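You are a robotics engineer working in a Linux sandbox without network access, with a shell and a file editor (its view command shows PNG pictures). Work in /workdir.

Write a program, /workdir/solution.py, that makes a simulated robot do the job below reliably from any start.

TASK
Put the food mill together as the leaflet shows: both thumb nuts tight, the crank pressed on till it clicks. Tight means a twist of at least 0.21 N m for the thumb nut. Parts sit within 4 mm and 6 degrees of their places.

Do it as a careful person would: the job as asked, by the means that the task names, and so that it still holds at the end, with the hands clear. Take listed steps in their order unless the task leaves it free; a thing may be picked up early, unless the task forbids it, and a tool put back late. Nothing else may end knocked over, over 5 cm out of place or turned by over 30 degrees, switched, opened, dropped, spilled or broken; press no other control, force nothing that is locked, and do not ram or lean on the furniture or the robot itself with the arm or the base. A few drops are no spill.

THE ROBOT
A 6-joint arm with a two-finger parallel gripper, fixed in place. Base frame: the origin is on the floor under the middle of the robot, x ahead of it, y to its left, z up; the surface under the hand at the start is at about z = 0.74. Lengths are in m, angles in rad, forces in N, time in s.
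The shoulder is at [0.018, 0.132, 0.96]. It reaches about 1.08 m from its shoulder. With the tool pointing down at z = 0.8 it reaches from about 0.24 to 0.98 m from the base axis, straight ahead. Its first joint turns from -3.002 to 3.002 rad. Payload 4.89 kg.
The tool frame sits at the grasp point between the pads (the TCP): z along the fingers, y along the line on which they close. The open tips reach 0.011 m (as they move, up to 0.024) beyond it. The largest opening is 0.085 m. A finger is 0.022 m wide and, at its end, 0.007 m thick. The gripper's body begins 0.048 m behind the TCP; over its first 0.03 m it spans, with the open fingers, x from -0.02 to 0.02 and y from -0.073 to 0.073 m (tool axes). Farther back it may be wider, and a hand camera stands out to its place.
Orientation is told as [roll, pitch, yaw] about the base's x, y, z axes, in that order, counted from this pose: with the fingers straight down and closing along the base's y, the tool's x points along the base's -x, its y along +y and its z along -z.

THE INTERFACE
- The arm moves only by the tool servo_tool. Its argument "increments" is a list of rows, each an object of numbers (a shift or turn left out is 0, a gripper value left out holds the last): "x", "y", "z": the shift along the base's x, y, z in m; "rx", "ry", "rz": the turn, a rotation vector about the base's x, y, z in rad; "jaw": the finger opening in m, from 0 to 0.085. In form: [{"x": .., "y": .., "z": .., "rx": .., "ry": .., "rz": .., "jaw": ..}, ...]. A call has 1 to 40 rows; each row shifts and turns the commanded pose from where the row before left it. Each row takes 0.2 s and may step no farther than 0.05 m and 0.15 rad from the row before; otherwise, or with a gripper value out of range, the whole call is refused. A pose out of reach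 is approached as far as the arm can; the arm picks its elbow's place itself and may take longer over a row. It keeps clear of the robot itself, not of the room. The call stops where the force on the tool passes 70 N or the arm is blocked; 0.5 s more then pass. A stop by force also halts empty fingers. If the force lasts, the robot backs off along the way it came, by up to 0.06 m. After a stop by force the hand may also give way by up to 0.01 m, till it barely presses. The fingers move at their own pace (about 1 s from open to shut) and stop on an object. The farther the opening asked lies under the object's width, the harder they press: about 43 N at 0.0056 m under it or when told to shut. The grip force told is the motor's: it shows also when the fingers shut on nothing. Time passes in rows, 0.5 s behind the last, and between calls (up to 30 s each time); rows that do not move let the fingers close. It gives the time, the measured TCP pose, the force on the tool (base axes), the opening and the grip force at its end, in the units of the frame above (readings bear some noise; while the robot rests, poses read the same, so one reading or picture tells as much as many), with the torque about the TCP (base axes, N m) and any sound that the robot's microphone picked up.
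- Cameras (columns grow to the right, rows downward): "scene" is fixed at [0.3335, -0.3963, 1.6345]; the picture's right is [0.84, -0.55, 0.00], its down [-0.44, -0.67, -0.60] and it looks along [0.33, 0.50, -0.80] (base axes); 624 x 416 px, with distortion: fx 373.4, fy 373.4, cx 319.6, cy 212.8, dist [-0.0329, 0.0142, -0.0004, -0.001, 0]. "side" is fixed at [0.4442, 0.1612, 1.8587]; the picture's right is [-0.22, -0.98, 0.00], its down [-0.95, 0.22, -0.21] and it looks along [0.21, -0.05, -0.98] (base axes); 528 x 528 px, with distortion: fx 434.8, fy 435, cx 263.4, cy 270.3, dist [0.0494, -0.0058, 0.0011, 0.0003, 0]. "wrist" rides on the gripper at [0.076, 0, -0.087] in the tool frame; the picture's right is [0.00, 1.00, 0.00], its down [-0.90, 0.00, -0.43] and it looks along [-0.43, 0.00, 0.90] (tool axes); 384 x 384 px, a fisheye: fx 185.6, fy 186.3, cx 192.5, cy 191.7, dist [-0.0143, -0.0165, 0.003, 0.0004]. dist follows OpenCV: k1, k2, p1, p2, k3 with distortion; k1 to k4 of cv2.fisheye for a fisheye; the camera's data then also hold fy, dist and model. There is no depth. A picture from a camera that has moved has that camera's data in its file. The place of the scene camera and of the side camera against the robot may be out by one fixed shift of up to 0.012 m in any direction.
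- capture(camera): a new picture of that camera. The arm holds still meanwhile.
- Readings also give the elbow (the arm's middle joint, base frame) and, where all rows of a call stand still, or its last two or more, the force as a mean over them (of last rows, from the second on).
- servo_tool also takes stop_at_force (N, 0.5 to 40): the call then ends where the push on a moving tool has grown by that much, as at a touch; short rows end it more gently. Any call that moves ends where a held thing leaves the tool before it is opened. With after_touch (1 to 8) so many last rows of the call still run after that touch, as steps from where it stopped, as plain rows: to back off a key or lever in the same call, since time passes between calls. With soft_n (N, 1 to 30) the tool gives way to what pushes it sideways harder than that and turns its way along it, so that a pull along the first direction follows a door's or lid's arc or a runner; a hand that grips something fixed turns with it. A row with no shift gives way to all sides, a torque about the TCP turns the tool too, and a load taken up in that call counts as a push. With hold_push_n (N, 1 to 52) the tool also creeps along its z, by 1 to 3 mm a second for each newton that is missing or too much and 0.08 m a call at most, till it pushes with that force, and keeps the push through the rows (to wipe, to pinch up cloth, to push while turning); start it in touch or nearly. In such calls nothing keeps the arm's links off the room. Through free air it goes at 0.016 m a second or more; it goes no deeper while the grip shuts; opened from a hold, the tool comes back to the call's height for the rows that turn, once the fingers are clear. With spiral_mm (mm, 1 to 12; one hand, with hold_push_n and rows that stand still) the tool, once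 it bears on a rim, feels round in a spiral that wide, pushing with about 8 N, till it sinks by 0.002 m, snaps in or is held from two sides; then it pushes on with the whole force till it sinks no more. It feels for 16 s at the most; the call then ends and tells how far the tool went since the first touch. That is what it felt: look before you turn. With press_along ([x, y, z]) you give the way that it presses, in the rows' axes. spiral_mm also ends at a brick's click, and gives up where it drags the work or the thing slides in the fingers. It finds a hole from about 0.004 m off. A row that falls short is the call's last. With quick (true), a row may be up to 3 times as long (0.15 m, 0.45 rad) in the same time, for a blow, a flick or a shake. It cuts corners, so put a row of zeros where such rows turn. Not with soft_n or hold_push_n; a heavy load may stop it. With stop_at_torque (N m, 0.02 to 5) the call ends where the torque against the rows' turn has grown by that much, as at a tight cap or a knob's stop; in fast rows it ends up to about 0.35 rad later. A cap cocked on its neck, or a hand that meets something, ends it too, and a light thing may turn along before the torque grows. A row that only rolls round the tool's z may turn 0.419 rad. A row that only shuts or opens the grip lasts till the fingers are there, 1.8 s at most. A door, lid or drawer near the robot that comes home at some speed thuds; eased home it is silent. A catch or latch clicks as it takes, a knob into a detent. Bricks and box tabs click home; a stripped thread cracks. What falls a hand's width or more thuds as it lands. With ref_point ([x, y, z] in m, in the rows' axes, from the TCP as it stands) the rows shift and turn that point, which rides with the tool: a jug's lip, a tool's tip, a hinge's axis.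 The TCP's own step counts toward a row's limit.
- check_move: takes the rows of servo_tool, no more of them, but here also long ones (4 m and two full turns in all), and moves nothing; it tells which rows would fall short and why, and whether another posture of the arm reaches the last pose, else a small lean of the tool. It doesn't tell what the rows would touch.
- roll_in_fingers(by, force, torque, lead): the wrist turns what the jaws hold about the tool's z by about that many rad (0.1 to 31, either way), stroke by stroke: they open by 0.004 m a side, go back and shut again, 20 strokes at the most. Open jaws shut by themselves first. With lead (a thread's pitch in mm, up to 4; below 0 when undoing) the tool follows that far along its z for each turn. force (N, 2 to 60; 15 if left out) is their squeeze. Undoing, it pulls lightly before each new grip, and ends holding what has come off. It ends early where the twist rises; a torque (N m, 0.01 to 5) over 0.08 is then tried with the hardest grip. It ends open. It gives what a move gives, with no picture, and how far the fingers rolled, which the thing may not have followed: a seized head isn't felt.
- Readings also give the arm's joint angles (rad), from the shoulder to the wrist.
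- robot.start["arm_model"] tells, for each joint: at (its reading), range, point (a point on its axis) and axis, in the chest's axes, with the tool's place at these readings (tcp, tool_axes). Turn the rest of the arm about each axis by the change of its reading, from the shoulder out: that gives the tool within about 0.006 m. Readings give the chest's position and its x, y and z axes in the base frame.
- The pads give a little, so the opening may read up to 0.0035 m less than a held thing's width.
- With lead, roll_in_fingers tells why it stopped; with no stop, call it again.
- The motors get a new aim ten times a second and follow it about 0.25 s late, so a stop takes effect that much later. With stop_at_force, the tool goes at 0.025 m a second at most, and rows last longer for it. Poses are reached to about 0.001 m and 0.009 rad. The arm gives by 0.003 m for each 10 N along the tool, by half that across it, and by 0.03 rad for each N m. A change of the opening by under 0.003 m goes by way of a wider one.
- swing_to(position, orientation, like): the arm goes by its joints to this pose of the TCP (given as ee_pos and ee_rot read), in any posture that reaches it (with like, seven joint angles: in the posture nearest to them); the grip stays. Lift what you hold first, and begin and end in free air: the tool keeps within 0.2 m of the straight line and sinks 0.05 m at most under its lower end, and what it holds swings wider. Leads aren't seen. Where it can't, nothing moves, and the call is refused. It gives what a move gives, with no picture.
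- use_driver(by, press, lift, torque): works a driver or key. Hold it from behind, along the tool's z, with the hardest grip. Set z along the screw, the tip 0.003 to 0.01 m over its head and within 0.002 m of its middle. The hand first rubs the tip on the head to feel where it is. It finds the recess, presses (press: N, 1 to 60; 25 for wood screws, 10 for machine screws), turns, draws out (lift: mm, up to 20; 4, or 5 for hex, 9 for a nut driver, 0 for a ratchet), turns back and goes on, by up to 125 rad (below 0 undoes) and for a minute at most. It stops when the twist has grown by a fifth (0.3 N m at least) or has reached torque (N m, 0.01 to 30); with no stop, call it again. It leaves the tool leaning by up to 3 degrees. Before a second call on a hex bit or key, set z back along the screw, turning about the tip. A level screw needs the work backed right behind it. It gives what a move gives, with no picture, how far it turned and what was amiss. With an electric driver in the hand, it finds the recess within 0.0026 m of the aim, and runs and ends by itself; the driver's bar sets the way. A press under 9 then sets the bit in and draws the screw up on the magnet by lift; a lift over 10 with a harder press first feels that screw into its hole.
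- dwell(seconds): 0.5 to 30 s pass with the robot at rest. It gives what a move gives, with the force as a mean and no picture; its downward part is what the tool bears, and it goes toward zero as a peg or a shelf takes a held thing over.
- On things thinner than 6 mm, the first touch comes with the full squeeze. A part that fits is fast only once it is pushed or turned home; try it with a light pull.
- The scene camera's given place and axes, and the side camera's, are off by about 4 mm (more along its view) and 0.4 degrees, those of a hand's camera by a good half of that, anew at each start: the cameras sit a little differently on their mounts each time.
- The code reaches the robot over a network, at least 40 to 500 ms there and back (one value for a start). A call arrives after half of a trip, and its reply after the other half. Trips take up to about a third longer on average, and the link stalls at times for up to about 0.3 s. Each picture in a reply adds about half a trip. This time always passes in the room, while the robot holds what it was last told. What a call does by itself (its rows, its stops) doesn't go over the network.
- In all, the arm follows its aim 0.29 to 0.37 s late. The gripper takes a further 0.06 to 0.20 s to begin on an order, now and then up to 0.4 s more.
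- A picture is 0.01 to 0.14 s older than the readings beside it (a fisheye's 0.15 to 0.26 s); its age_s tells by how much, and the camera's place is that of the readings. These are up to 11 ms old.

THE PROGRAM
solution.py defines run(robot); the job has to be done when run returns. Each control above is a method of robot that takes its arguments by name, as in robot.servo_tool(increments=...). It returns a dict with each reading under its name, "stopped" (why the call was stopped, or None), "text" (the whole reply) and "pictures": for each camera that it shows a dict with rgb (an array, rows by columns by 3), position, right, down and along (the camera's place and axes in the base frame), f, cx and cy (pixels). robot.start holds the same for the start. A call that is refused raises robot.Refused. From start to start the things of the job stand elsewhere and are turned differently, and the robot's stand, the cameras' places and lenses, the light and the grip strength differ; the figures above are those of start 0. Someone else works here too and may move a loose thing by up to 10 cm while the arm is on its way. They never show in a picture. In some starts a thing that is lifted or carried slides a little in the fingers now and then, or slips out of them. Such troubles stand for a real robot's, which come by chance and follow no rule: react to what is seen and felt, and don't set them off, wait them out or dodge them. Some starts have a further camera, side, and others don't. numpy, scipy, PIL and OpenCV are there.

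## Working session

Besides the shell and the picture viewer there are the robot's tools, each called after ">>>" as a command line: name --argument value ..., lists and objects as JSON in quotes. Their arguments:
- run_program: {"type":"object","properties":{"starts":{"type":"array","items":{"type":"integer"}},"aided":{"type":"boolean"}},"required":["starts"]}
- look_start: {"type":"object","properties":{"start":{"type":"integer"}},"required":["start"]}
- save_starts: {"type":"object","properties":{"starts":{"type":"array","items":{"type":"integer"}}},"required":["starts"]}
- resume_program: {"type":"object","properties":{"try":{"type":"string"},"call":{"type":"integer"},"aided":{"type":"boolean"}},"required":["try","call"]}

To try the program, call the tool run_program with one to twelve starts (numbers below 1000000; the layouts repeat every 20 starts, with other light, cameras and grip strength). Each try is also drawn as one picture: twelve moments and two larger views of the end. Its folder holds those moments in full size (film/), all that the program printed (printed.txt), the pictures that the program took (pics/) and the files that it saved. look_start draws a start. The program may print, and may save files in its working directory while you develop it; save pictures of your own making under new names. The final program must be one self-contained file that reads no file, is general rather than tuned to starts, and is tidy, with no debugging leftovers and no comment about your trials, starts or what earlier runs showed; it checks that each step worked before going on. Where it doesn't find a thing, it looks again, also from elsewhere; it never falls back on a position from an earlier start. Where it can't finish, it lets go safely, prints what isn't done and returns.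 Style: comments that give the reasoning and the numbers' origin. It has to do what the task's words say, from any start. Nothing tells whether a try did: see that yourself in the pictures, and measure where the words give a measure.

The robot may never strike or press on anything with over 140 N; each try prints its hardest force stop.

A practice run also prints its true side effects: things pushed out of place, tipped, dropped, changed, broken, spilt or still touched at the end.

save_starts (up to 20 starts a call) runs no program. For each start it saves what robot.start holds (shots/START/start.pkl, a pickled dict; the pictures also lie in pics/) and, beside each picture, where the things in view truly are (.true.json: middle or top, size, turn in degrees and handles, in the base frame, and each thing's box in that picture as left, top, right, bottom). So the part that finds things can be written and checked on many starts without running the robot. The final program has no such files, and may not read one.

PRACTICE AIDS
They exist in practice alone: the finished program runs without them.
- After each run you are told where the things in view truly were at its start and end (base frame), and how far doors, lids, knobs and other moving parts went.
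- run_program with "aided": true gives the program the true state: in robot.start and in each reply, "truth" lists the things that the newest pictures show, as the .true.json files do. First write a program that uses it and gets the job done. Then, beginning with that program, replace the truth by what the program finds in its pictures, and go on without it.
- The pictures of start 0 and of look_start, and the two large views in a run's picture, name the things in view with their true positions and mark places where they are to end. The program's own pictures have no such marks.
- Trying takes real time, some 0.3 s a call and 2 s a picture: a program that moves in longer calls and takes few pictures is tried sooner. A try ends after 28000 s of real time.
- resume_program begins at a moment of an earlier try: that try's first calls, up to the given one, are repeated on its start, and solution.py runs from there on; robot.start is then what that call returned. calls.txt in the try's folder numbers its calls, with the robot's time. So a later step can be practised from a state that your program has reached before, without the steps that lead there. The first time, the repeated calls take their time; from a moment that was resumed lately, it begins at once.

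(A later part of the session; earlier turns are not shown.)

```bash
cd /workdir; cat src/30_view.py
```

```text
# ------------------------------------------------------------------ seeing

def sample(image, pixels, method=cv2.INTER_LINEAR):
    """The image's values at an n x m x 2 array of pixel positions."""
    return cv2.remap(image, np.ascontiguousarray(pixels, np.float32), None, method)


class View:
    """One picture with its camera. mount is the camera's true pose in its stated frame."""

    def __init__(self, picture, mount=None, hand=None, opening=None):
        self.picture, self.rgb, self.hand, self.opening = picture, picture['rgb'], hand, opening
        axes = np.column_stack([picture[k] for k in ('right', 'down', 'along')])
        self.stated = pose(picture['position'], Rotation.from_matrix(axes).as_matrix())
        self.mount = np.eye(4) if mount is None else mount
        self.focal = np.array([picture['f'], picture.get('fy', picture['f'])])
        self.middle = np.array([picture['cx'], picture['cy']])
        self.dist = np.array(picture.get('dist', np.zeros(5)), float)
        self.fisheye = picture.get('model') == 'fisheye'

        self.usable = np.zeros(self.rgb.shape[:2], np.uint8)
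        self.usable[3:-3, 3:-3] = 1
        if self.fisheye:
            rows, columns = np.indices(self.usable.shape)
            self.usable[np.hypot(columns - self.middle[0], rows - self.middle[1]) > self.middle.min() - 7] = 0
        if hand is not None:
            for corners in box_corners(hand_boxes(opening)[:-3]):
                self.cover(apply(hand, corners))
        # Lenses blur light, not pixel values, so edges are placed in linear light (power 2.2).
        # Their strength is judged in tones (power 0.7), so that edges on black parts count too.
        self.exposure = np.median(self.rgb[self.usable > 0].max(1))
        relative = np.float32((self.rgb + 4.0) / self.exposure)
        self.light_slopes, self.slopes = ([cv2.Scharr(image, -1, *order, scale=1 / 32) for order in ((1, 0), (0, 1))]
                                          for image in (relative ** 2.2, 100 * relative ** 0.7))
        self.chart = None
        self.load, self.screens = [], []   # (shape, pose) of what the hand holds and of other things in the way

    @property
    def frame(self):
        return self.stated @ self.mount

    @property
    def eye(self):
        return self.frame[:3, 3]

    def project(self, points):
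        x, y, z = np.moveaxis(apply(inverse(self.frame), points), -1, 0)
        k = self.dist
        if self.fisheye:
            r = np.hypot(x, y) + 1e-12
            t = np.arctan2(r, z)
            s = np.minimum(t * t, 2.0)
            gain = t * (1 + s * (k[0] + s * (k[1] + s * (k[2] + s * k[3])))) / r
            flat = [x * gain, y * gain]
        else:
            x, y = x / np.maximum(z, 1e-3), y / np.maximum(z, 1e-3)
            s = np.minimum(x * x + y * y, 2.0)
            gain = 1 + s * (k[0] + s * (k[1] + s * k[4]))
            flat = [x * gain + 2 * k[2] * x * y + k[3] * (s + 2 * x * x),
                    y * gain + 2 * k[3] * x * y + k[2] * (s + 2 * y * y)]
        return np.stack(flat, -1) * self.focal + self.middle

    def project_with_slope(self, points):
        """Pixels (n x 2) and how they move per metre along the base's axes (n x 3 x 2)."""
        pixels = self.project(points[:, None] + 1e-4 * np.eye(4, 3))
        return pixels[:, 3], (pixels[:, :3] - pixels[:, 3:]) / 1e-4

    def shows(self, pixels):
        columns, rows = np.moveaxis(np.round(pixels).astype(int), -1, 0)
        height, width = self.usable.shape
        return self.usable[rows.clip(0, height - 1), columns.clip(0, width - 1)] > 0

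    def unscreened(self, shape, points):
        """Which points of a shape are not behind another thing."""
        shown = np.ones(len(points), bool)
        for other, at in self.load + self.screens:
            if other is not shape:
                shown &= other.unhidden(apply(inverse(at), points), apply(inverse(at), self.eye))
        return shown

    def cover(self, points):
        """Rules out the pixels behind a convex thing, with 2 pixels to spare."""
        hull = cv2.convexHull(np.round(self.project(points)).astype(np.int32))
        cv2.fillConvexPoly(self.usable, hull, 0)
        cv2.polylines(self.usable, [hull], True, 0, 3)
        self.chart = None

    def paints(self, rgb):
        """How well colours suit each paint, from 0 to 1 along a last axis.

        The limits are log ratios, wide enough for the cameras' colour casts: wood
        has a red-to-blue ratio of 0.5 to 0.8 and steel one under 0.3, red paint
        a red-to-green ratio over 0.5, and black is half as bright as the room.
        """
        def ramp(values, none, full):
            return np.clip((values - none) / (full - none), 0, 1)

        red, green, blue = np.moveaxis(np.log((rgb.astype(np.float32) + 4) / np.float32(self.exposure)), -1, 0)
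        warmth, redness, light = red - blue, red - green, np.maximum(np.maximum(red, green), blue)
        grey = ramp(warmth, 0.55, 0.33) * ramp(redness, -0.2, -0.08)
        return np.stack([grey,
                         ramp(light, -0.15, -0.5) * ramp(abs(redness), 0.4, 0.22),
                         ramp(redness, 0.38, 0.55),
                         grey * ramp(light, -0.45, -0.05),
                         ramp(warmth, 0.35, 0.55) * ramp(redness, 0.6, 0.45),
                         ramp(redness, 0.6, 0.45) * ramp(redness, -0.25, -0.1)], -1)

    def charts(self):
        """Pictures, one under the other, of the nearness to an edge in 8 directions and of the paints."""
        if self.chart is None:
            strongest = np.hypot(*self.slopes).argmax(2)[..., None]
            dx, dy = (np.take_along_axis(s, strongest, 2)[..., 0] for s in self.slopes)
            edge = cv2.Canny(np.int16(dx * 50), np.int16(dy * 50), 45 * EDGE_GRAIN, 80 * EDGE_GRAIN, L2gradient=True)
            edge, direction = (edge > 0) & (self.usable > 0), np.arctan2(dx, -dy)
            layers = []
            for k in range(8):
                alike = edge & (abs(np.sin(direction - k * np.pi / 8)) < np.sin(22 * DEG))
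                layers.append(np.exp(-0.5 * (cv2.distanceTransform(np.uint8(~alike), cv2.DIST_L2, 3).clip(0, 20) / 2) ** 2))
            layers = np.concatenate([layers, np.moveaxis(self.paints(self.rgb), -1, 0)])
            layers[:, self.usable == 0] = UNSEEN
            self.chart = np.uint8(255 * np.vstack(layers))
        return self.chart

    def match_edges(self, shape, at, count, reach):
        """Pairs the model's outline with the picture's edges within about reach pixels.

        Gives for each outline point its place, the pixels it moves across the edge
        per metre, the way to the edge in pixels, and the edge's clearness (0 to 1).
        """
        points, along = shape.outline(apply(inverse(at), self.eye), count)
        points, along = apply(at, points), along @ at[:3, :3].T
        pixels, slope = self.project_with_slope(points)
        shown = self.shows(pixels) & self.unscreened(shape, points)
        points, along, pixels, slope = points[shown], along[shown], pixels[shown], slope[shown]
        if not len(points):
            return points, points, np.zeros(0), np.zeros(0)
        tangent = unit(np.einsum('nk,nkd->nd', along, slope))
        normal = tangent[:, ::-1] * (1, -1)
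        steps = np.arange(-np.ceil(2.2 * reach) - 1, np.ceil(2.2 * reach) + 1.1, 0.5)
        line = pixels[:, None] + steps[:, None] * normal[:, None]
        light, tone = (np.stack([sample(s, line, cv2.INTER_CUBIC) for s in slopes], -1)
                       for slopes in (self.light_slopes, self.slopes))
        rise, across, lengthwise = (norm(np.einsum('nscd,nd->nsc', slopes, way))
                                    for slopes, way in ((light, normal), (tone, normal), (tone, tangent)))
        before, here, after = rise[:, :-2], rise[:, 1:-1], rise[:, 2:]
        peak = (here > before) & (here >= after) & self.shows(line[:, 1:-1])
        offset = steps[1:-1] + 0.25 * (after - before) / np.maximum(2 * here - before - after, 1e-9) * peak
        strength = np.maximum(across - 1.5 * lengthwise, 0)[:, 1:-1]
        clear = peak * strength ** 2 / (strength ** 2 + EDGE_GRAIN ** 2)
        best = (clear * strength ** 0.25 * np.exp(-0.5 * (offset / reach) ** 2)).argmax(1)
        each = np.arange(len(best))
        return points, np.einsum('nkd,nd->nk', slope, normal), offset[each, best], clear[each, best]


# Tone steps per pixel below this are mostly the camera's grain or the wood's figure.
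EDGE_GRAIN = 1.5
# A hidden point counts about as much as a chance match.
UNSEEN = 0.4
# How far a fit may leave its guess before that costs as much as a pixel: shifts, then turns.
FREE = np.r_[[0.01] * 3, [0.3] * 3]
LEVEL = np.r_[0.01, 0.01, 0.01, 1e-5, 1e-5, 0.3]
SLIDING = np.r_[0.01, 0.01, 1e-5, 1e-5, 1e-5, 0.3]
# Between the pads a part can slide along the tool's x and z, and pivot about its y.
PINCHED = np.r_[1.5 * MM, 0.3 * MM, 1 * MM, 0.02, 0.1, 0.03]


def nudged(at, about, step):
    return pose(about + step[:3]) @ spin(step[3:6]) @ pose(-about) @ at


def robust_step(matches, reach, prior, gone):
    """A least-squares step from (rows, misses, weights) triples; far misses count ever less."""
    rows, misses, weights = (np.concatenate(column) for column in zip(*matches))
    step = np.zeros(len(prior))
    for scale in reach * np.array([1, 0.7, 0.5, 0.5]):
        weighted = rows.T * (weights / (1 + ((misses - rows @ step) / scale) ** 2))
        step = np.linalg.solve(weighted @ rows + prior, weighted @ misses - prior @ gone)
    return step


def fit(shape, at, views, reaches=(4, 3, 2, 1.5, 1, 1), slack=FREE, count=260, pivot=None):
    """Moves a model till its outline lies on the edges of all views.

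    slack weighs the shift and turn from the guess, in the frame pivot (else at the
    model's centre, in its axes).
    """
    guess = at
    pivot = guess @ pose(shape.centre) if pivot is None else pivot
    axes = np.kron(np.eye(2), pivot[:3, :3].T) / slack[:, None]
    for reach in reaches:
        about = apply(at @ inverse(guess), pivot[:3, 3])
        matches = [(np.c_[slope, np.cross(points - about, slope)], miss, clear)
                   for points, slope, miss, clear in (view.match_edges(shape, at, count, reach) for view in views)]
        gone = np.r_[about - pivot[:3, 3], turn_vector(at[:3, :3] @ guess[:3, :3].T)]
        at = nudged(at, about, robust_step(matches, reach, axes.T @ axes, gone))
    return at


def fit_mount(shape, at, views):
    """Corrects the common mount of hand views in place, and gives the pose of a level model in them.

    The model, seen from far apart, tells how the camera is turned. The open pads,
    which stand out in the mean of all pictures, tell where it sits.
    """
    first, mount = views[0], views[0].mount
    mean = np.mean([view.rgb ** 2.2 for view in views], 0) ** (1 / 2.2)
    fingers = View(dict(first.picture, rgb=mean), mount)
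    # The model stays level; the mount is said to be off by some 2.5 mm and 0.25 degrees.
    prior = np.diag(np.r_[LEVEL, np.repeat([2.5 * MM, 0.25 * DEG], 3)] ** -2.0)
    for reach in (4, 3, 2, 2, 1.5, 1, 1, 1):
        matches = []
        for view in views + [fingers]:
            seen = (PadEdges(first.opening), first.hand) if view is fingers else (shape, at)
            points, slope, miss, clear = view.match_edges(*seen, 500, reach)
            rows = np.c_[slope, np.cross(points - at[:3, 3], slope)] * (view is not fingers)
            axes = view.frame[:3, :3]
            matches.append((np.c_[rows, -slope @ axes, -np.cross(points - view.eye, slope) @ axes], miss, clear))
        step = robust_step(matches, reach, prior, np.r_[np.zeros(6), mount[:3, 3], turn_vector(mount[:3, :3])])
        at = nudged(at, at[:3, 3], step)
        mount[:] = mount @ pose(step[6:9], turn(step[9:]))
    return at


def edge_agreement(shape, at, views, count=260):
    """The share of the outline that lies on an edge of the pictures, to about a pixel."""
    hits = [clear * np.exp(-0.5 * miss ** 2)
            for _, _, miss, clear in (view.match_edges(shape, at, count, 1) for view in views)]
    hits = np.concatenate(hits)
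    return hits.sum() / max(len(hits), 0.2 * count * len(views))


def paint_agreement(shape, at, views):
    """How well the pictures' colours suit the model's paints, from 0 to 1."""
    marks = [[UNSEEN]]
    for view in views:
        points, paints = shape.surface(apply(inverse(at), view.eye), 60)
        points = apply(at, points)
        pixels = view.project(points)
        if len(pixels):
            suits = view.paints(sample(view.rgb, pixels[None])[0])[np.arange(len(paints)), paints]
            marks.append(suits[view.shows(pixels) & view.unscreened(shape, points)])
    return np.concatenate(marks).mean()


def agreement(shape, at, views):
    return edge_agreement(shape, at, views) * paint_agreement(shape, at, views)


def nearest_views(views, point, count):
    """The views that show a point largest."""
    showing = [view for view in views if view.shows(view.project(point))]
    return sorted(showing, key=lambda view: norm(view.eye - point) / view.focal[0])[:count]


def scan(shape, rotations, centres, shifts, views):
    """Rough scores of a model for each rotation (with its centre) at each small shift."""
    edges = paints = 0
    shifts = np.c_[np.ones(len(shifts)), shifts].T.astype(np.float32)
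    for view in views:
        # Directions of view are rounded to some 11 degrees, so that few sketches are needed.
        directions = np.round(5 * np.einsum('aij,ai->aj', rotations, unit(view.eye - centres))).astype(int)
        sketch = np.array([shape.sketch(tuple(d)) for d in directions.tolist()])
        points = (sketch[..., :3] - shape.centre) @ rotations.transpose(0, 2, 1) + centres[:, None]
        along = (sketch[..., 3:6] @ rotations.transpose(0, 2, 1)).reshape(-1, 3)
        pixels, slope = view.project_with_slope(points.reshape(-1, 3))
        du, dv = np.einsum('nk,nkd->dn', along, slope)
        layer = (np.round(np.arctan2(dv, du) / (np.pi / 8)) % 8).reshape(len(sketch), -1)
        layer[:, SKETCH_EDGES:] = 8 + sketch[:, SKETCH_EDGES:, 6]
        u, v = (np.c_[pixels[:, k], slope[..., k]].astype(np.float32) @ shifts for k in (0, 1))
        height = view.rgb.shape[0]
        v = v.clip(0, height - 1) + np.float32(height * layer.reshape(-1, 1))
        marks = cv2.remap(view.charts(), u, v, cv2.INTER_NEAREST, borderMode=cv2.BORDER_REPLICATE)
        marks = marks.reshape(len(sketch), -1, shifts.shape[1])
        edges = edges + marks[:, :SKETCH_EDGES].sum(1, dtype=np.uint16) / SKETCH_EDGES
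        paints = paints + marks[:, SKETCH_EDGES:].sum(1, dtype=np.uint16) / SKETCH_SPOTS
    return edges * paints / (255 * len(views)) ** 2


TILE = 0.06


def lattice(half, step, heights=(0.0,)):
    """Points a step apart on a level square about the origin."""
    line = np.arange(-half + step / 2, half, step)
    return np.array(list(itertools.product(line, line, heights)))


def search(shape, rotations, tiles, views, tries=40, slack=FREE):
    """Finds a model that rests, in one of the rotations, on one of the tiles.

    All places are scored roughly, and the most promising are fitted.
    Gives (agreement, pose) pairs, the best first.
    """
    shifts = lattice(TILE / 2, 5 * MM)
    heights = -((shape.corners - shape.centre) @ rotations[:, 2].T).min(0)
    leads = []
    for tile in tiles:
        near = nearest_views(views, tile + Z * heights[0], 3)
        for first in range(0, len(rotations) if near else 0, 24):
            batch = slice(first, first + 24)
            centres = tile + heights[batch, None] * Z
            scores = scan(shape, rotations[batch], centres, shifts, near)
            k, shift = np.unravel_index(scores.argmax(), scores.shape)
            # A place that few views show matches by chance more easily.
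            leads.append((scores[k, shift] * (0.7 + 0.1 * len(near)),
                          pose(centres[k] + shifts[shift], rotations[batch][k]) @ pose(-shape.centre)))
    found = []
    for _, at in sorted(leads, key=lambda lead: -lead[0])[:tries]:
        near = nearest_views(views, apply(at, shape.centre), 4)
        if near:
            at = fit(shape, at, near, (3, 3, 2, 2, 1.5, 1, 1), slack, 160)
            found.append((agreement(shape, at, near) * min(1, 0.6 + 0.2 * len(near)), at))
    return sorted(found, key=lambda lead: -lead[0])
```

```bash
cd /workdir; cat src/50_arm.py src/60_bench.py
```

```text
# ------------------------------------------------------------------ moving

class Setback(Exception):
    """A step did not work out as it was tried."""


ROW_KEYS = ('x', 'y', 'z', 'rx', 'ry', 'rz')
OPEN = 0.085
# Rows of standing still before a picture: the arm follows late, and the picture is up to 0.26 s old.
REST = 2


def between(a, b, share):
    rotation = turn(share * turn_vector(b[:3, :3] @ a[:3, :3].T)) @ a[:3, :3]
    return pose(a[:3, 3] + share * (b[:3, 3] - a[:3, 3]), rotation)


def gap(a, b):
    """The distance and the angle between two poses."""
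    return norm(b[:3, 3] - a[:3, 3]), norm(turn_vector(b[:3, :3] @ a[:3, :3].T))


def straight(a, b, step=0.04):
    """The poses of a straight move, one to a row (whose limits are 0.05 m and 0.15 rad)."""
    distance, angle = gap(a, b)
    count = int(max(1, np.ceil(distance / step), np.ceil(angle / min(0.14, 14 * step))))
    return [between(a, b, (k + 1) / count) for k in range(count)]


class Arm:
    """Keeps the commanded pose (aim) beside the measured one (pose), and knows the arm's reach."""

    def __init__(self, robot):
        self.robot = robot
        start, model = robot.start, robot.start['arm_model']
        chest = pose(start['chest position'], np.transpose(start['chest axes']))
        self.joints = [k for k, axis in enumerate(model['axis']) if norm(axis) > 0.5]
        self.axes = unit(np.array(model['axis'])[self.joints]) @ chest[:3, :3].T
        self.points = apply(chest, np.array(model['point'])[self.joints])
        self.zero = np.array(model['at'])[self.joints]
        self.limits = np.array(model['range'])[self.joints]
        self.tool = chest @ pose(model['tcp'], Rotation.from_matrix(np.transpose(model['tool_axes'])).as_matrix())
        self.base = self.points[0] * (1, 1, 0)
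        self.mount = np.eye(4)
        self.sounds = ''
        self.read(start)
        self.reset_aim()

    def reset_aim(self):
        self.aim, self.readings = self.pose, 1

    def read(self, reply):
        self.pose = pose(reply['ee_pos'], Rotation.from_euler('xyz', reply['ee_rot']).as_matrix() @ FINGERS_DOWN)
        self.angles = np.array(reply['joint angles'])[self.joints]
        self.force, self.torque = np.array(reply.get('mean force', reply['wrist_force'])), np.array(reply['ft_torque'])
        self.opening = reply['grip_width']
        self.sounds += ''.join(line for line in reply['text'].splitlines() if line.startswith('heard'))
        return reply

    def forward(self, angles):
        """The tool's pose at these joint angles, and the joints' axes and points."""
        frame, axes, points = np.eye(4), [], []
        for axis, point, angle in zip(self.axes, self.points, angles - self.zero):
            axes.append(frame[:3, :3] @ axis)
            points.append(apply(frame, point))
            rotation = turn(axis * angle)
            frame = frame @ pose(point - rotation @ point, rotation)
        return frame @ self.tool, np.array(axes), np.array(points)

    def solve(self, target):
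        """The joint angles (elbow up) that reach a pose well inside the joints' ranges, or None."""
        angles = self.zero.copy()
        angles[0] += heading(target[:3, 3] - self.base) - heading(self.tool[:3, 3] - self.base)
        for _ in range(25):
            # The last joint only rolls the tool, so the first five are solved for its place and axis.
            tool, axes, points = self.forward(angles)
            miss = np.r_[target[:3, 3] - tool[:3, 3], 0.3 * (target[:3, 2] - tool[:3, 2])]
            if norm(miss) < 3e-4:
                break
            slope = np.c_[np.cross(axes, tool[:3, 3] - points), 0.3 * np.cross(axes, tool[:3, 2])][:5]
            step = np.linalg.solve(slope @ slope.T + 1e-5 * np.eye(5), slope @ miss)
            angles[:5] += step / max(1, abs(step).max() / 0.4)
        else:
            return None
        roll = angles[5] + heading(tool[:3, :3].T @ target[:3, 0])
        angles[5] = (roll + np.pi) % (2 * np.pi) - np.pi
        # A nearly straight elbow or wrist moves the tool poorly in one direction.
        spare = np.array([0.05, 0.05, 0.2, 0.05, 0.05, 0.06])
        inside = (angles > self.limits[:, 0] + spare) & (angles < self.limits[:, 1] - spare)
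        return angles if inside.all() and abs(np.sin(angles[4])) > 0.3 else None

    def outward(self, position):
        return unit((position - self.base) * (1, 1, 0))

    def upright(self, position, yaw=0.0):
        """Fingers straight down; at a yaw of 0 the camera is on the robot's side."""
        return pose(position, turn(Z * (heading(self.outward(position)) + yaw)) @ FINGERS_DOWN)

    def sweep(self, target):
        """Poses from the aim to the target, on which the tool rolls the way round that the last joint allows."""
        start, last = self.aim, self.solve(target)
        lean = turn_vector(swing(start[:3, 2], target[:3, 2]))
        roll = heading((turn(lean) @ start[:3, :3]).T @ target[:3, 0])
        if last is not None:
            change = last - self.angles
            roll += 2 * np.pi * np.round((change[5] - change[0] - roll) / (2 * np.pi))
        shift = target[:3, 3] - start[:3, 3]
        count = int(max(2, np.ceil(norm(shift) / 0.035), np.ceil(np.hypot(norm(lean), roll) / 0.135)))
        return [pose(start[:3, 3] + s * shift, turn(s * lean) @ start[:3, :3] @ turn(Z * s * roll))
                for s in np.linspace(0, 1, count + 1)]

    def follow(self, poses, jaw=None, rest=0, **options):
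        """Runs through the poses, then stands for rest rows. Tells whether it got to the end."""
        rows = []
        for target in poses:
            # Rounded here, so that the aim kept is the very one that the robot adds up.
            step = np.r_[target[:3, 3] - self.aim[:3, 3],
                         turn_vector(target[:3, :3] @ self.aim[:3, :3].T)].round(4)
            self.aim = pose(self.aim[:3, 3] + step[:3], turn(step[3:]) @ self.aim[:3, :3])
            rows.append(dict(zip(ROW_KEYS, step.tolist())))
        rows += [{'z': 0.0} for _ in range(rest)]
        if jaw is not None:
            rows[0]['jaw'] = float(np.clip(jaw, 0, OPEN))
        for first in range(0, len(rows), 40):
            reply = self.read(self.robot.servo_tool(increments=rows[first:first + 40], **options))
            if reply['stopped'] or 'short' in reply['text']:
                self.reset_aim()
                return False
        if poses and rest and norm(self.force[:2]) < 1.5 and abs(self.force[2]) < 3.5:
            # In free air the tool ends anywhere within a millimetre of the true aim, so the readings are averaged.
            self.readings = min(self.readings + 1, 8)
            self.aim = between(self.aim, self.pose, 1 / self.readings)
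        return True

    def move(self, target, step=0.04, **options):
        return self.follow(straight(self.aim, target, step), **options)

    def feel(self, target, force, step=0.01):
        """Goes straight to a pose, unless the push grows by force first. Tells whether it got there."""
        start, readings = self.aim, self.readings
        if self.move(target, step, rest=REST, stop_at_force=force):
            return True
        way = target[:3, 3] - start[:3, 3]
        self.aim = between(start, target, np.clip((self.pose - start)[:3, 3] @ way / (way @ way + 1e-12), 0, 1))
        self.readings = readings
        self.follow([], rest=REST)
        return False

    def grip(self, opening):
        self.follow([], jaw=opening, rest=REST)

    def roll(self, angle, **options):
        """Screws what is between the fingers. Tells how far they rolled, and whether the twist stopped them."""
        reply = self.read(self.robot.roll_in_fingers(by=angle, **options))
        self.reset_aim()
        return reply['fingers rolled'], 'torque asked for' in (reply['stopped'] or '')

    def look(self, camera='wrist'):
        picture = self.robot.capture(camera=camera)['pictures'][camera]
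        return View(picture, self.mount, self.pose, self.opening) if camera == 'wrist' else View(picture)


# --------------------------------------------------------------- the table

# Heights over the table: of a board, of the other things that have no model, and of the tallest part.
BOARD, CLUTTER, TALLEST = 0.011, 0.055, 0.17
# From the first height the hand camera shows a quarter of the table; under the second the wrist clears the shelf.
OVERVIEW, CEILING = 0.24, 0.34
HEADROOM = 0.022
# The walls stand 0.22 m behind the leaflet's foot and 0.72 m to its side; this leaves 3 to 4 cm.
BACK_WALL, SIDE_WALL = 0.19, 0.68
HOUSING = 0.065
# A true match agrees by 0.6 or more, the best chance match by under 0.5. A shape as large
# as the stand, or one that is tried at a single place, hardly reaches 0.25 by chance.
PRESENT, LIKELY, SURE = 0.3, 0.42, 0.5


class Thing:
    def __init__(self, kind):
        self.kind, self.name, self.shape = kind, kind.name, kind.shape
        self.at = None       # its pose, while it is loose and its place is known
        self.seated = None   # its pose on the stand, once it is part of the mill
        self.misses = []     # poses of the hand at which it could not be gripped

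    @property
    def centre(self):
        return apply(self.at, self.shape.centre)

    @property
    def skin(self):
        return apply(self.at, self.shape.skin)


class Bench:
    """Knows where things are, and moves the hand about among them.

    The mill begins as the bare stand; each part that is put on becomes a piece of its shape.
    """

    def __init__(self, robot):
        self.arm = Arm(robot)
        self.level = 0.74
        self.table = None
        self.leaflet, self.mill = Thing(LEAFLET), Thing(STAND)
        self.mill.seated = pose()
        self.parts = [Thing(kind) for kind in (BOWL, HOPPER, DISC, ROTOR, BAR, NUT, NUT, CRANK)]
        self.held = self.hold = None   # the part in the fingers, and its pose in the tool frame

    def placed(self, but=None):
        return [thing for thing in [self.leaflet, self.mill] + self.parts
                if thing.at is not None and thing not in (self.held, but)]

    def obstacles(self, but=None):
        return np.vstack([np.zeros((0, 3))] + [thing.skin for thing in self.placed(but)])

    def housings(self, hand):
        """The middles of the wrist's three housings; None if the hand is out of reach or too near a wall."""
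        angles = self.arm.solve(hand) if hand[2, 3] < self.level + CEILING else None
        if angles is None:
            return None
        wrist = np.vstack([self.arm.forward(angles)[2][3:5], apply(hand, Z * -0.242)])
        if self.table is not None:
            camera_and_palm = apply(hand, [(0.04, 0, -0.1), (0, 0, -0.04)])
            x, y, _ = apply(inverse(self.table), np.vstack([wrist, camera_and_palm])).T
            if x.max() + HOUSING > BACK_WALL or abs(y).max() + HOUSING > SIDE_WALL:
                return None
        return wrist

    def clearance(self, hand, opening, points):
        """The least gap between the hand and the points or the table; below 0 if the arm can't be there."""
        wrist = self.housings(hand)
        if wrist is None:
            return -1.0
        boxes, local = hand_boxes(opening), apply(inverse(hand), points)
        local = local[norm(local + Z * 0.13) < 0.2]
        heights = apply(hand, box_corners(boxes))[..., 2] - self.level
        # Only the pads and their backings may go lower than a board.
        return min(heights.min(), heights[4:].min() - BOARD,
                   np.maximum(boxes[:, :1] - local, local - boxes[:, 1:]).max(-1).min(initial=1),
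                   wrist[:, 2].min() - self.level - CLUTTER - HOUSING,
                   norm(points - wrist[:, None]).min(initial=1) - HOUSING)

    def relief(self, floor=CLUTTER):
        """A map of the heights of all things, in cells of 1 cm."""
        points, tops = self.obstacles(), np.full((300, 300), self.level + floor)
        np.maximum.at(tops, cells(points), points[:, 2])
        return tops

    def rise(self, hand, relief, berth=0.02):
        """How far a pose must rise for the hand and its load to be over everything within the berth."""
        corners = box_corners(hand_boxes(self.arm.opening if self.held else OPEN))
        body = ((corners[:, None] + corners[:, :, None]) / 2).reshape(-1, 3)
        if self.held:
            body = np.vstack([body, apply(self.hold, self.held.shape.skin[::5])])
        body, wrist = apply(hand, body), self.housings(hand)
        if wrist is not None:
            underside = HOUSING * unit(lattice(1.5, 1, (-0.6,)))
            body = np.vstack([body, *(wrist[:, None] + underside)])
        tops = ndimage.maximum_filter(relief, 1 + 2 * round(berth / 0.01))
        return max(0, (tops[cells(body)] + HEADROOM - body[:, 2]).max())

    def within_reach(self, hand, relief):
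        """The pose, lifted over what is there and drawn in (or out) till the arm can be there; else None."""
        way = self.arm.outward(hand[:3, 3]) * np.sign(0.55 - norm(hand[:2, 3] - self.arm.base[:2]))
        for shift in np.arange(0, 0.25, 0.02):
            tried = pose(way * shift) @ hand
            tried = raised(tried, self.rise(tried, relief, 0.03))
            if self.housings(tried) is not None:
                return tried
        return None

    def route(self, target):
        """A way that rises once and sinks once; bowed toward the robot where that keeps it lower or in reach."""
        arm, options = self.arm, []
        way = arm.sweep(target)
        unfound = self.mill.at is None or any(part.at is None and part.seated is None for part in self.parts)
        relief = self.relief(TALLEST if unfound and gap(arm.aim, target)[0] > 0.22 else CLUTTER)
        for bow in (0, 0.06, 0.12, 0.2, -0.08):
            path = [pose(-arm.outward(hand[:3, 3]) * bow * np.sin(share)) @ hand
                    for hand, share in zip(way, np.linspace(0, np.pi, len(way)))]
            places = np.array([hand[:3, 3] for hand in path])
            # Away from its ends the way keeps 10 cm off, as things may have been moved that far.
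            berths = 0.02 + 0.4 * norm(places[:, None, :2] - places[[0, -1], :2]).min(1).clip(0, 0.2)
            needed = places[:, 2] + [self.rise(hand, relief, berth) for hand, berth in zip(path, berths)]
            tops = np.minimum(np.maximum.accumulate(needed), np.maximum.accumulate(needed[::-1])[::-1])
            path = [raised(hand, up) for hand, up in zip(path, tops - places[:, 2])]
            barred = sum(self.housings(hand) is None for hand in path)
            options.append((barred + tops.max() + 0.4 * abs(bow), path))
            if not barred and tops.max() < places[[0, -1], 2].max() + 0.03:
                break
        path = min(options, key=lambda option: option[0])[1]
        return [arm.aim] + [hand for hand in path if self.housings(hand) is not None] + [target]

    def travel(self, target, jaw=None):
        path = self.route(target)
        rows = [hand for a, b in zip(path, path[1:]) if sum(gap(a, b)) > 1e-5 for hand in straight(a, b, 0.048)]
        if not self.arm.follow(rows, jaw=jaw, rest=REST):
            raise Setback('the arm stopped on its way')


def cells(points):
    return tuple(np.round(points[:, :2] / 0.01 + 150).astype(int).clip(0, 299).T)
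```

```bash
cd /workdir; cat src/65_eyes.py src/70_hands.py
```

```text
# ----------------------------------------------------------------- looking

class Eyes(Bench):
    """Finds things with the hand camera."""

    def look(self):
        """A picture of the hand camera that knows what the hand holds."""
        view = self.arm.look()
        if self.held:
            view.load = [(self.held.shape, self.arm.pose @ self.hold)]
        return view

    def look_from(self, hands):
        """Pictures from those of the poses that the arm can come near to."""
        views = []
        for hand in hands:
            hand = self.within_reach(hand, self.relief())
            if hand is not None:
                self.travel(hand, jaw=None if self.held else OPEN)
                views.append(self.look())
        if not views:
            raise Setback('no place to look from is within reach')
        return views

    def find_table(self):
        """Finds the leaflet. It stands at the back of the table, in the middle, and so gives the table's frame."""
        arm = self.arm
        views = [View(arm.robot.start['pictures']['scene'])]
        # The scene camera is aimed at the work, so it tells roughly in which direction to look.
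        eye, along = views[0].eye, views[0].frame[:3, 2]
        ahead = arm.outward(eye + along * (self.level - eye[2]) / along[2])
        tiles = lattice(1.2, TILE, (self.level,))
        tiles = tiles[(tiles @ ahead > 0.45) & (norm(tiles[:, :2]) < 1.15)] + arm.base
        facing = LEAFLET.usual[LEAFLET.usual[:, :, 0] @ ahead > np.cos(50 * DEG)]
        for bearing in (0, -25, 25, None):
            for score, at in self.leads(self.leaflet, facing, tiles, views, 20):
                if score > (PRESENT if bearing is None else LIKELY):
                    self.leaflet.at, self.table = at, pose((*at[:2, 3], 0), at[:3, :3])
                    return
            if bearing is not None:
                lookout = arm.base + turn(Z * bearing * DEG) @ ahead * 0.45 + Z * (self.level + OVERVIEW)
                views = self.look_from([arm.upright(lookout)]) + [arm.look('scene')]
        raise Setback('the leaflet is not to be seen')

    def survey(self, stagger):
        """Pictures of the whole table, in two rows that keep well away from the walls at its ends."""
        spots = [(-0.27, y) for y in (0.3, 0.07, -0.16, -0.39)] + [(-0.05, y) for y in (-0.39, -0.18, 0.05, 0.28)]
        if apply(inverse(self.table), self.arm.aim[:3, 3])[1] < 0:
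            spots = spots[3::-1] + spots[:3:-1]
        lookouts = apply(self.table, [(x - abs(stagger), y + stagger, self.level + OVERVIEW) for x, y in spots])
        views = self.look_from([self.arm.upright(lookout) for lookout in lookouts])
        self.leaflet.at = fit(LEAFLET.shape, self.leaflet.at, views, (12, 8, 6, 4, 3, 2, 1), LEVEL)
        # The leaflet's drawings must not be taken for the parts.
        for view in views:
            view.cover(apply(self.leaflet.at, LEAFLET.shape.corners))
        return views

    def table_tiles(self):
        """Places all over the table, at a height between its top and that of the boards."""
        tiles = lattice(0.66, TILE, (self.level + BOARD / 2,))
        return apply(self.table, tiles[(tiles[:, 0] > -0.58) & (tiles[:, 0] < BACK_WALL)])

    def leads(self, thing, rotations, tiles, views, tries=40):
        """(agreement, pose) matches for a thing, the best first, where no other thing is."""
        others, found = cKDTree(self.obstacles(but=thing)), []
        for view in views:
            view.screens = []
        for score, at in search(thing.shape, rotations, tiles, views, tries, FREE if thing in self.parts else LEVEL):
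            skin = apply(at, thing.shape.skin)
            overlap = np.mean(others.query(skin, distance_upper_bound=3 * MM)[0] < 3 * MM)
            if overlap < 0.3 and skin[:, 2].min() > self.level - 0.03:
                found.append((score, at))
        return found

    def take_stock(self, stagger):
        """Surveys the table, notes the likely place of everything, and calibrates the hand camera."""
        if self.table is None:
            self.find_table()
        things = [self.mill] + self.parts
        for thing in things:
            thing.at = None
        views = self.survey(stagger)
        for thing in things:
            for score, at in self.leads(thing, thing.kind.usual, self.table_tiles(), views)[:1]:
                note(thing.name, score, at[:3, 3])
                if score > (PRESENT if thing is self.mill else LIKELY):
                    thing.at = at
        if self.mill.at is None:
            raise Setback('the stand is not to be seen')
        self.calibrate(views)

    def calibrate(self, far_views):
        """Finds how the hand camera sits on its mount, from pictures of the stand all round."""
        stand, centre = self.mill, self.mill.centre
        views = self.look_from([self.arm.upright(centre, yaw * DEG) @ spin(Y * lean * DEG) @ pose((-0.03, 0, -0.14))
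                                for yaw, lean in ((-140, 15), (-70, -15), (0, -20), (70, 20), (140, -15))])
        if not self.find_near(stand, centre, views):
            raise Setback('the stand is no longer there')
        unmoved = norm(stand.centre - centre) < 8 * MM
        stand.at = fit_mount(stand.shape, stand.at, views + far_views * unmoved)
        note('mount', self.arm.mount[:3, 3], turn_vector(self.arm.mount[:3, :3]), 'stand', stand.at[:3, 3], unmoved, [round(edge_agreement(stand.shape, stand.at, [view]), 2) for view in views])
        if min(edge_agreement(stand.shape, stand.at, [view]) for view in views) < PRESENT:
            self.arm.mount = np.eye(4)
            raise Setback('the pictures of the stand do not agree')
        self.level = stand.at[2, 3]

    def views_round(self, centre, radius, yaw=0.0):
        """Three close pictures of a place from different sides, with the hand turned about as yaw says.

        The camera is 76 mm from the TCP; the fingers hide nothing that lies right under it.
        """
        side, relief, options = 0.06 + 0.3 * radius, self.relief(), []
        for tried in np.arange(-135, 136, 45) * DEG:
            over = self.arm.upright(centre + Z * (0.07 + 0.5 * radius), tried)
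            wanted = [over @ pose((x - 0.075, y, 0)) for x, y in ((0, side), (side, 0), (0, -side))]
            hands = [self.within_reach(hand, relief) for hand in wanted]
            shifts = sum(1 if b is None else gap(a, b)[0] for a, b in zip(wanted, hands))
            options.append((shifts + 0.01 * abs(tried - yaw), wanted))
        hands = min(options, key=lambda option: option[0])[1]
        nearer_first = gap(self.arm.aim, hands[0])[0] < gap(self.arm.aim, hands[2])[0]
        return self.look_from(hands if nearer_first else hands[::-1])

    def screened(self, views, thing, centre):
        """The views, told of the other things near a place, which may hide a part of this one."""
        for view in views:
            view.screens = [(other.shape, other.at) for other in self.placed(but=thing)
                            if norm(other.centre - centre) < other.shape.radius + 0.12]
        return views

    def find_near(self, thing, centre, views):
        """Looks for a thing, in any attitude, within 18 cm of a place. Tells whether it is found."""
        for half, tries in ((TILE, 12), (3 * TILE, 30)):
            tiles = lattice(half, TILE) + (*centre[:2], self.level + BOARD / 2)
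            if thing is not self.mill:
                # Over the stand, a part may have come to lie at any height.
                over = tiles[(abs(apply(inverse(self.mill.at), tiles)[:, :2]) < (0.13, 0.09)).all(1)]
                tiles = np.vstack([tiles] + [over + Z * height for height in np.arange(0.015, TALLEST, 0.015)])
            leads = [(thing.kind.odds(at) * agreement(thing.shape, at, self.screened(views, thing, at[:3, 3])), at)
                     for _, at in self.leads(thing, thing.kind.anyhow, tiles, views, tries)[:6]]
            note('  near', thing.name, [(round(s, 2), at[:3, 3].round(4).tolist(), round(tilt_of(at) / DEG)) for s, at in sorted(leads, key=lambda l: -l[0])[:2]])
            score, at = max(leads, key=lambda lead: lead[0], default=(0, None))
            if score > (PRESENT if thing is self.mill else SURE):
                thing.at = at
                return True
        return False

    def likely_places(self, thing):
        """Where to look for a thing: twice at its last place, then at the best matches of new surveys."""
        if thing.at is not None:
            yield from [thing.centre] * 2
        for stagger in (0.05, -0.08):
            tried = []
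            for _, at in self.leads(thing, thing.kind.anyhow, self.table_tiles(), self.survey(stagger), 60):
                centre = apply(at, thing.shape.centre)
                if len(tried) < 4 and all(norm(centre - other) > 0.05 for other in tried):
                    tried.append(centre)
                    yield centre

    def locate(self, thing):
        """Measures a thing's pose from close by, and gives the pictures."""
        for centre, yaw in zip(self.likely_places(thing), itertools.cycle((0, 90 * DEG, -90 * DEG))):
            for _ in range(3):
                views = self.views_round(centre, thing.shape.radius, yaw)
                if not self.find_near(thing, centre, views):
                    break
                if norm(thing.centre - centre) < 0.03:
                    return views
                centre = thing.centre
            if thing is not self.mill:
                thing.at = None
        raise Setback(f'the {thing.name} is not to be seen')


# ---------------------------------------------------------------- handling

# The last stretch to a part, which is gone slowly and ends at a touch.
HOVER = 0.055
STEEPEST = 65 * DEG


class Hands(Eyes):
    """Picks parts up and sets them down."""

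    def __init__(self, robot):
        super().__init__(robot)
        self.grasp = self.picked_at = None
        self.free_spots = []

    def effort(self, hands, opening, points):
        """A cost for passing through these poses: tight gaps, a lean and a wound-up wrist count against them."""
        room, lean = 1.0, angle_between(hands[0][:3, 2], -Z)
        for hand in hands:
            room = min(room, self.clearance(hand, opening, points)) if lean < STEEPEST else 0
            if room < 1 * MM:
                return np.inf
        return 0.015 / (room + 0.002) + lean + 0.3 * abs(self.arm.solve(hands[0])[5])

    def grasps_for(self, part):
        """The (cost, grasp) pairs that can be reached where the part lies, the best first."""
        points, options = self.obstacles(), []
        misses = [miss @ spin(Z * flip) for miss in part.misses for flip in (0, np.pi)]
        for grasp in part.kind.grasps:
            hand = part.at @ grasp.hand
            cost = self.effort([hand @ pose(Z * -back) for back in (0, 0.03, HOVER)], grasp.opening, points)
            # What stopped the fingers once, a board's edge or a dish's rim, would stop a like grasp too.
            cost += sum(2 * np.exp(-norm(np.divide(gap(hand, miss), (0.04, 0.7))) ** 2) for miss in misses)
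            options.append((cost + grasp.cost, grasp))
        return sorted((option for option in options if option[0] < np.inf), key=lambda option: option[0])

    def best_place(self, part, places, hold, opening, limit=np.inf):
        """The least cost under the limit, and its place (else None), for setting down a part held thus."""
        points, best = self.obstacles(but=part), (limit, None)
        for place in places:
            hand = place @ inverse(hold)
            if angle_between(hand[:3, 2], -Z) < best[0]:
                way = [hand, hand @ pose(Z * -HOVER), raised(hand, 0.04), raised(hand, 0.08)]
                best = min(best, (self.effort(way, opening, points), place), key=lambda option: option[0])
        return best

    def best_grasp(self, part, places):
        """The grasp that best suits both where the part lies and one of the places, or None."""
        least, best = np.inf, None
        for cost, grasp in self.grasps_for(part):
            more, place = self.best_place(part, places, inverse(grasp.hand), grasp.opening, least - cost)
            if place is not None:
                least, best = cost + more, grasp
        note('  grasp', least, best and part.kind.grasps.index(best), best and round(angle_between((part.at @ best.hand)[:3, 2], -Z) / DEG))
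        return best

    def spare_places(self, part, lean):
        """Poses for a small part where a larger one stood level, and where nothing lies now."""
        shape, points, places = part.shape, self.obstacles(but=part), []
        for spot in self.free_spots:
            if shape.radius < 0.07 and norm((points - spot)[:, :2]).min() > shape.radius + 0.02:
                for rotation in lying((lean, 0, 12)):
                    middle = rotation @ shape.centre * (1, 1, 0)
                    places.append(pose(spot - middle - Z * (shape.corners @ rotation[2]).min(), rotation))
        return places

    def recheck(self, part, views):
        """Adds a picture from where the hand is, which must still show the part in its place."""
        views += self.screened([self.look()], part, part.centre)
        at = fit(part.shape, part.at, views, (2, 1.5, 1, 1))
        note('  hover', at[:3, 3], round(tilt_of(at) / DEG, 1), round(agreement(part.shape, at, views[-1:]), 2), mark(part, at, self))
        if agreement(part.shape, at, views[-1:]) < PRESENT:
            raise Setback(f'the {part.name} is no longer where it was')
        part.at = at

    def pick(self, part, grasp, views):
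        arm, self.grasp = self.arm, grasp
        self.travel(part.at @ grasp.hand @ pose(Z * -HOVER), jaw=grasp.opening)
        part.misses.append(part.at @ grasp.hand)
        self.recheck(part, views)
        hand = part.at @ grasp.hand
        if not arm.feel(hand, 4, 0.03):
            arm.move(arm.aim @ pose(Z * -1.2 * MM), rest=REST)
        self.recheck(part, views)
        # A shallow grip is put up with only when others have failed.
        if gap(arm.aim, hand)[0] > min(1 + 2 * len(part.misses), 8) * MM:
            raise Setback(f'the fingers met something at the {part.name}')
        arm.grip(0)
        self.held, self.hold, self.picked_at = part, inverse(arm.pose) @ part.at, arm.aim
        self.hold[1, 3] -= apply(self.hold, grasp.tips)[1]
        self.check_grip()
        arm.feel(raised(arm.aim, 0.035), 12)
        if gap(arm.aim, self.picked_at)[0] < 0.01:
            self.let_go()
            raise Setback(f'the {part.name} does not lift')
        self.regard()
        part.misses.clear()
        if part.kind in (BOWL, HOPPER, DISC) and tilt_of(part.at) < 3 * DEG:
            self.free_spots.append(part.at[:3, 3])

    def gripping(self):
        """Whether the opening suits the held part; the pads give by up to 3.5 mm."""
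        return abs(self.arm.opening - self.grasp.width) < min(4 * MM, 0.65 * self.grasp.width)

    def check_grip(self):
        if not self.gripping():
            raise Setback(f'the {self.held.name} is not in the fingers as it should be')

    def regard(self):
        """Measures how the part sits in the fingers, and gives the picture."""
        self.check_grip()
        view, shape, hand = self.look(), self.held.shape, self.arm.pose
        count, pivot = int(np.clip(5 * shape.radius / MM, 90, 600)), hand @ pose(Z * 0.015)
        before = hand @ self.hold

        def merit(at):
            # One picture leaves some freedom; the part is taken to have moved no more than it shows.
            shift, angle = gap(pivot, at @ inverse(before) @ pivot)
            return edge_agreement(shape, at, [view], count) - min(0.15, 15 * shift + 0.6 * angle)

        def fitted(at):
            return fit(shape, at, [view], (4, 3, 2, 2, 1.5, 1, 1), PINCHED, count, pivot)

        best = max(before, fitted(before), key=merit)
        wide = merit(best) < SURE
        if merit(best) < SURE:
            slides = itertools.product((-6, 0, 6), (-3, 2, 7), (-24, -16, -9, -4, 0, 4, 9, 16, 24))
            starts = [pivot @ pose((x * MM, 0, z * MM), turn(Y * angle * DEG)) @ inverse(pivot) @ before
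                      for x, z, angle in slides]
            best = max(best, fitted(max(map(fitted, starts), key=merit)), key=merit)
        note('  hold', (1e3 * apply(inverse(pivot) @ best @ inverse(before), pivot[:3, 3])).round(1), (hand[:3, :3].T @ turn_vector(best[:3, :3] @ before[:3, :3].T) / DEG).round(1), 'edge %.2f -> %.2f' % (merit(before), edge_agreement(shape, best, [view], count)), 'WIDE' * int(wide), mark(self.held, best, self))
        self.hold = inverse(hand) @ best
        view.load = [(shape, best)]
        return view

    def let_go(self):
        arm, part = self.arm, self.held
        part.at, self.held = arm.pose @ self.hold, None
        arm.grip(self.grasp.opening)
        arm.feel(arm.aim @ pose(Z * -0.045), 8, 0.03)

    def put_aside(self, lean=None):
        """Stands the held part on a free spot, or else puts it back where it was taken from."""
        part, hand = self.held, self.picked_at
        places = self.spare_places(part, part.kind.rest if lean is None else lean)
        _, place = self.best_place(part, places, self.hold, self.grasp.opening)
        if place is not None:
            hand = place @ inverse(self.hold)
        self.travel(raised(hand, 0.035))
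        self.check_grip()
        self.arm.feel(raised(hand, -0.015), 3, 2 * MM)
        self.let_go()

    def back_off(self):
        """After a setback: notes where a lost part should lie, and draws the hand clear."""
        arm, part = self.arm, self.held
        arm.follow([], rest=2 * REST)
        if part and not self.gripping():
            part.at, self.held = arm.pose @ self.hold, None
            part.at = raised(part.at, self.level - part.skin[:, 2].min())
            arm.grip(max(self.grasp.opening, arm.opening + 0.01))
        arm.feel(raised(arm.aim, HOVER) if self.held else arm.aim @ pose(Z * -HOVER), 12, 0.03)
```

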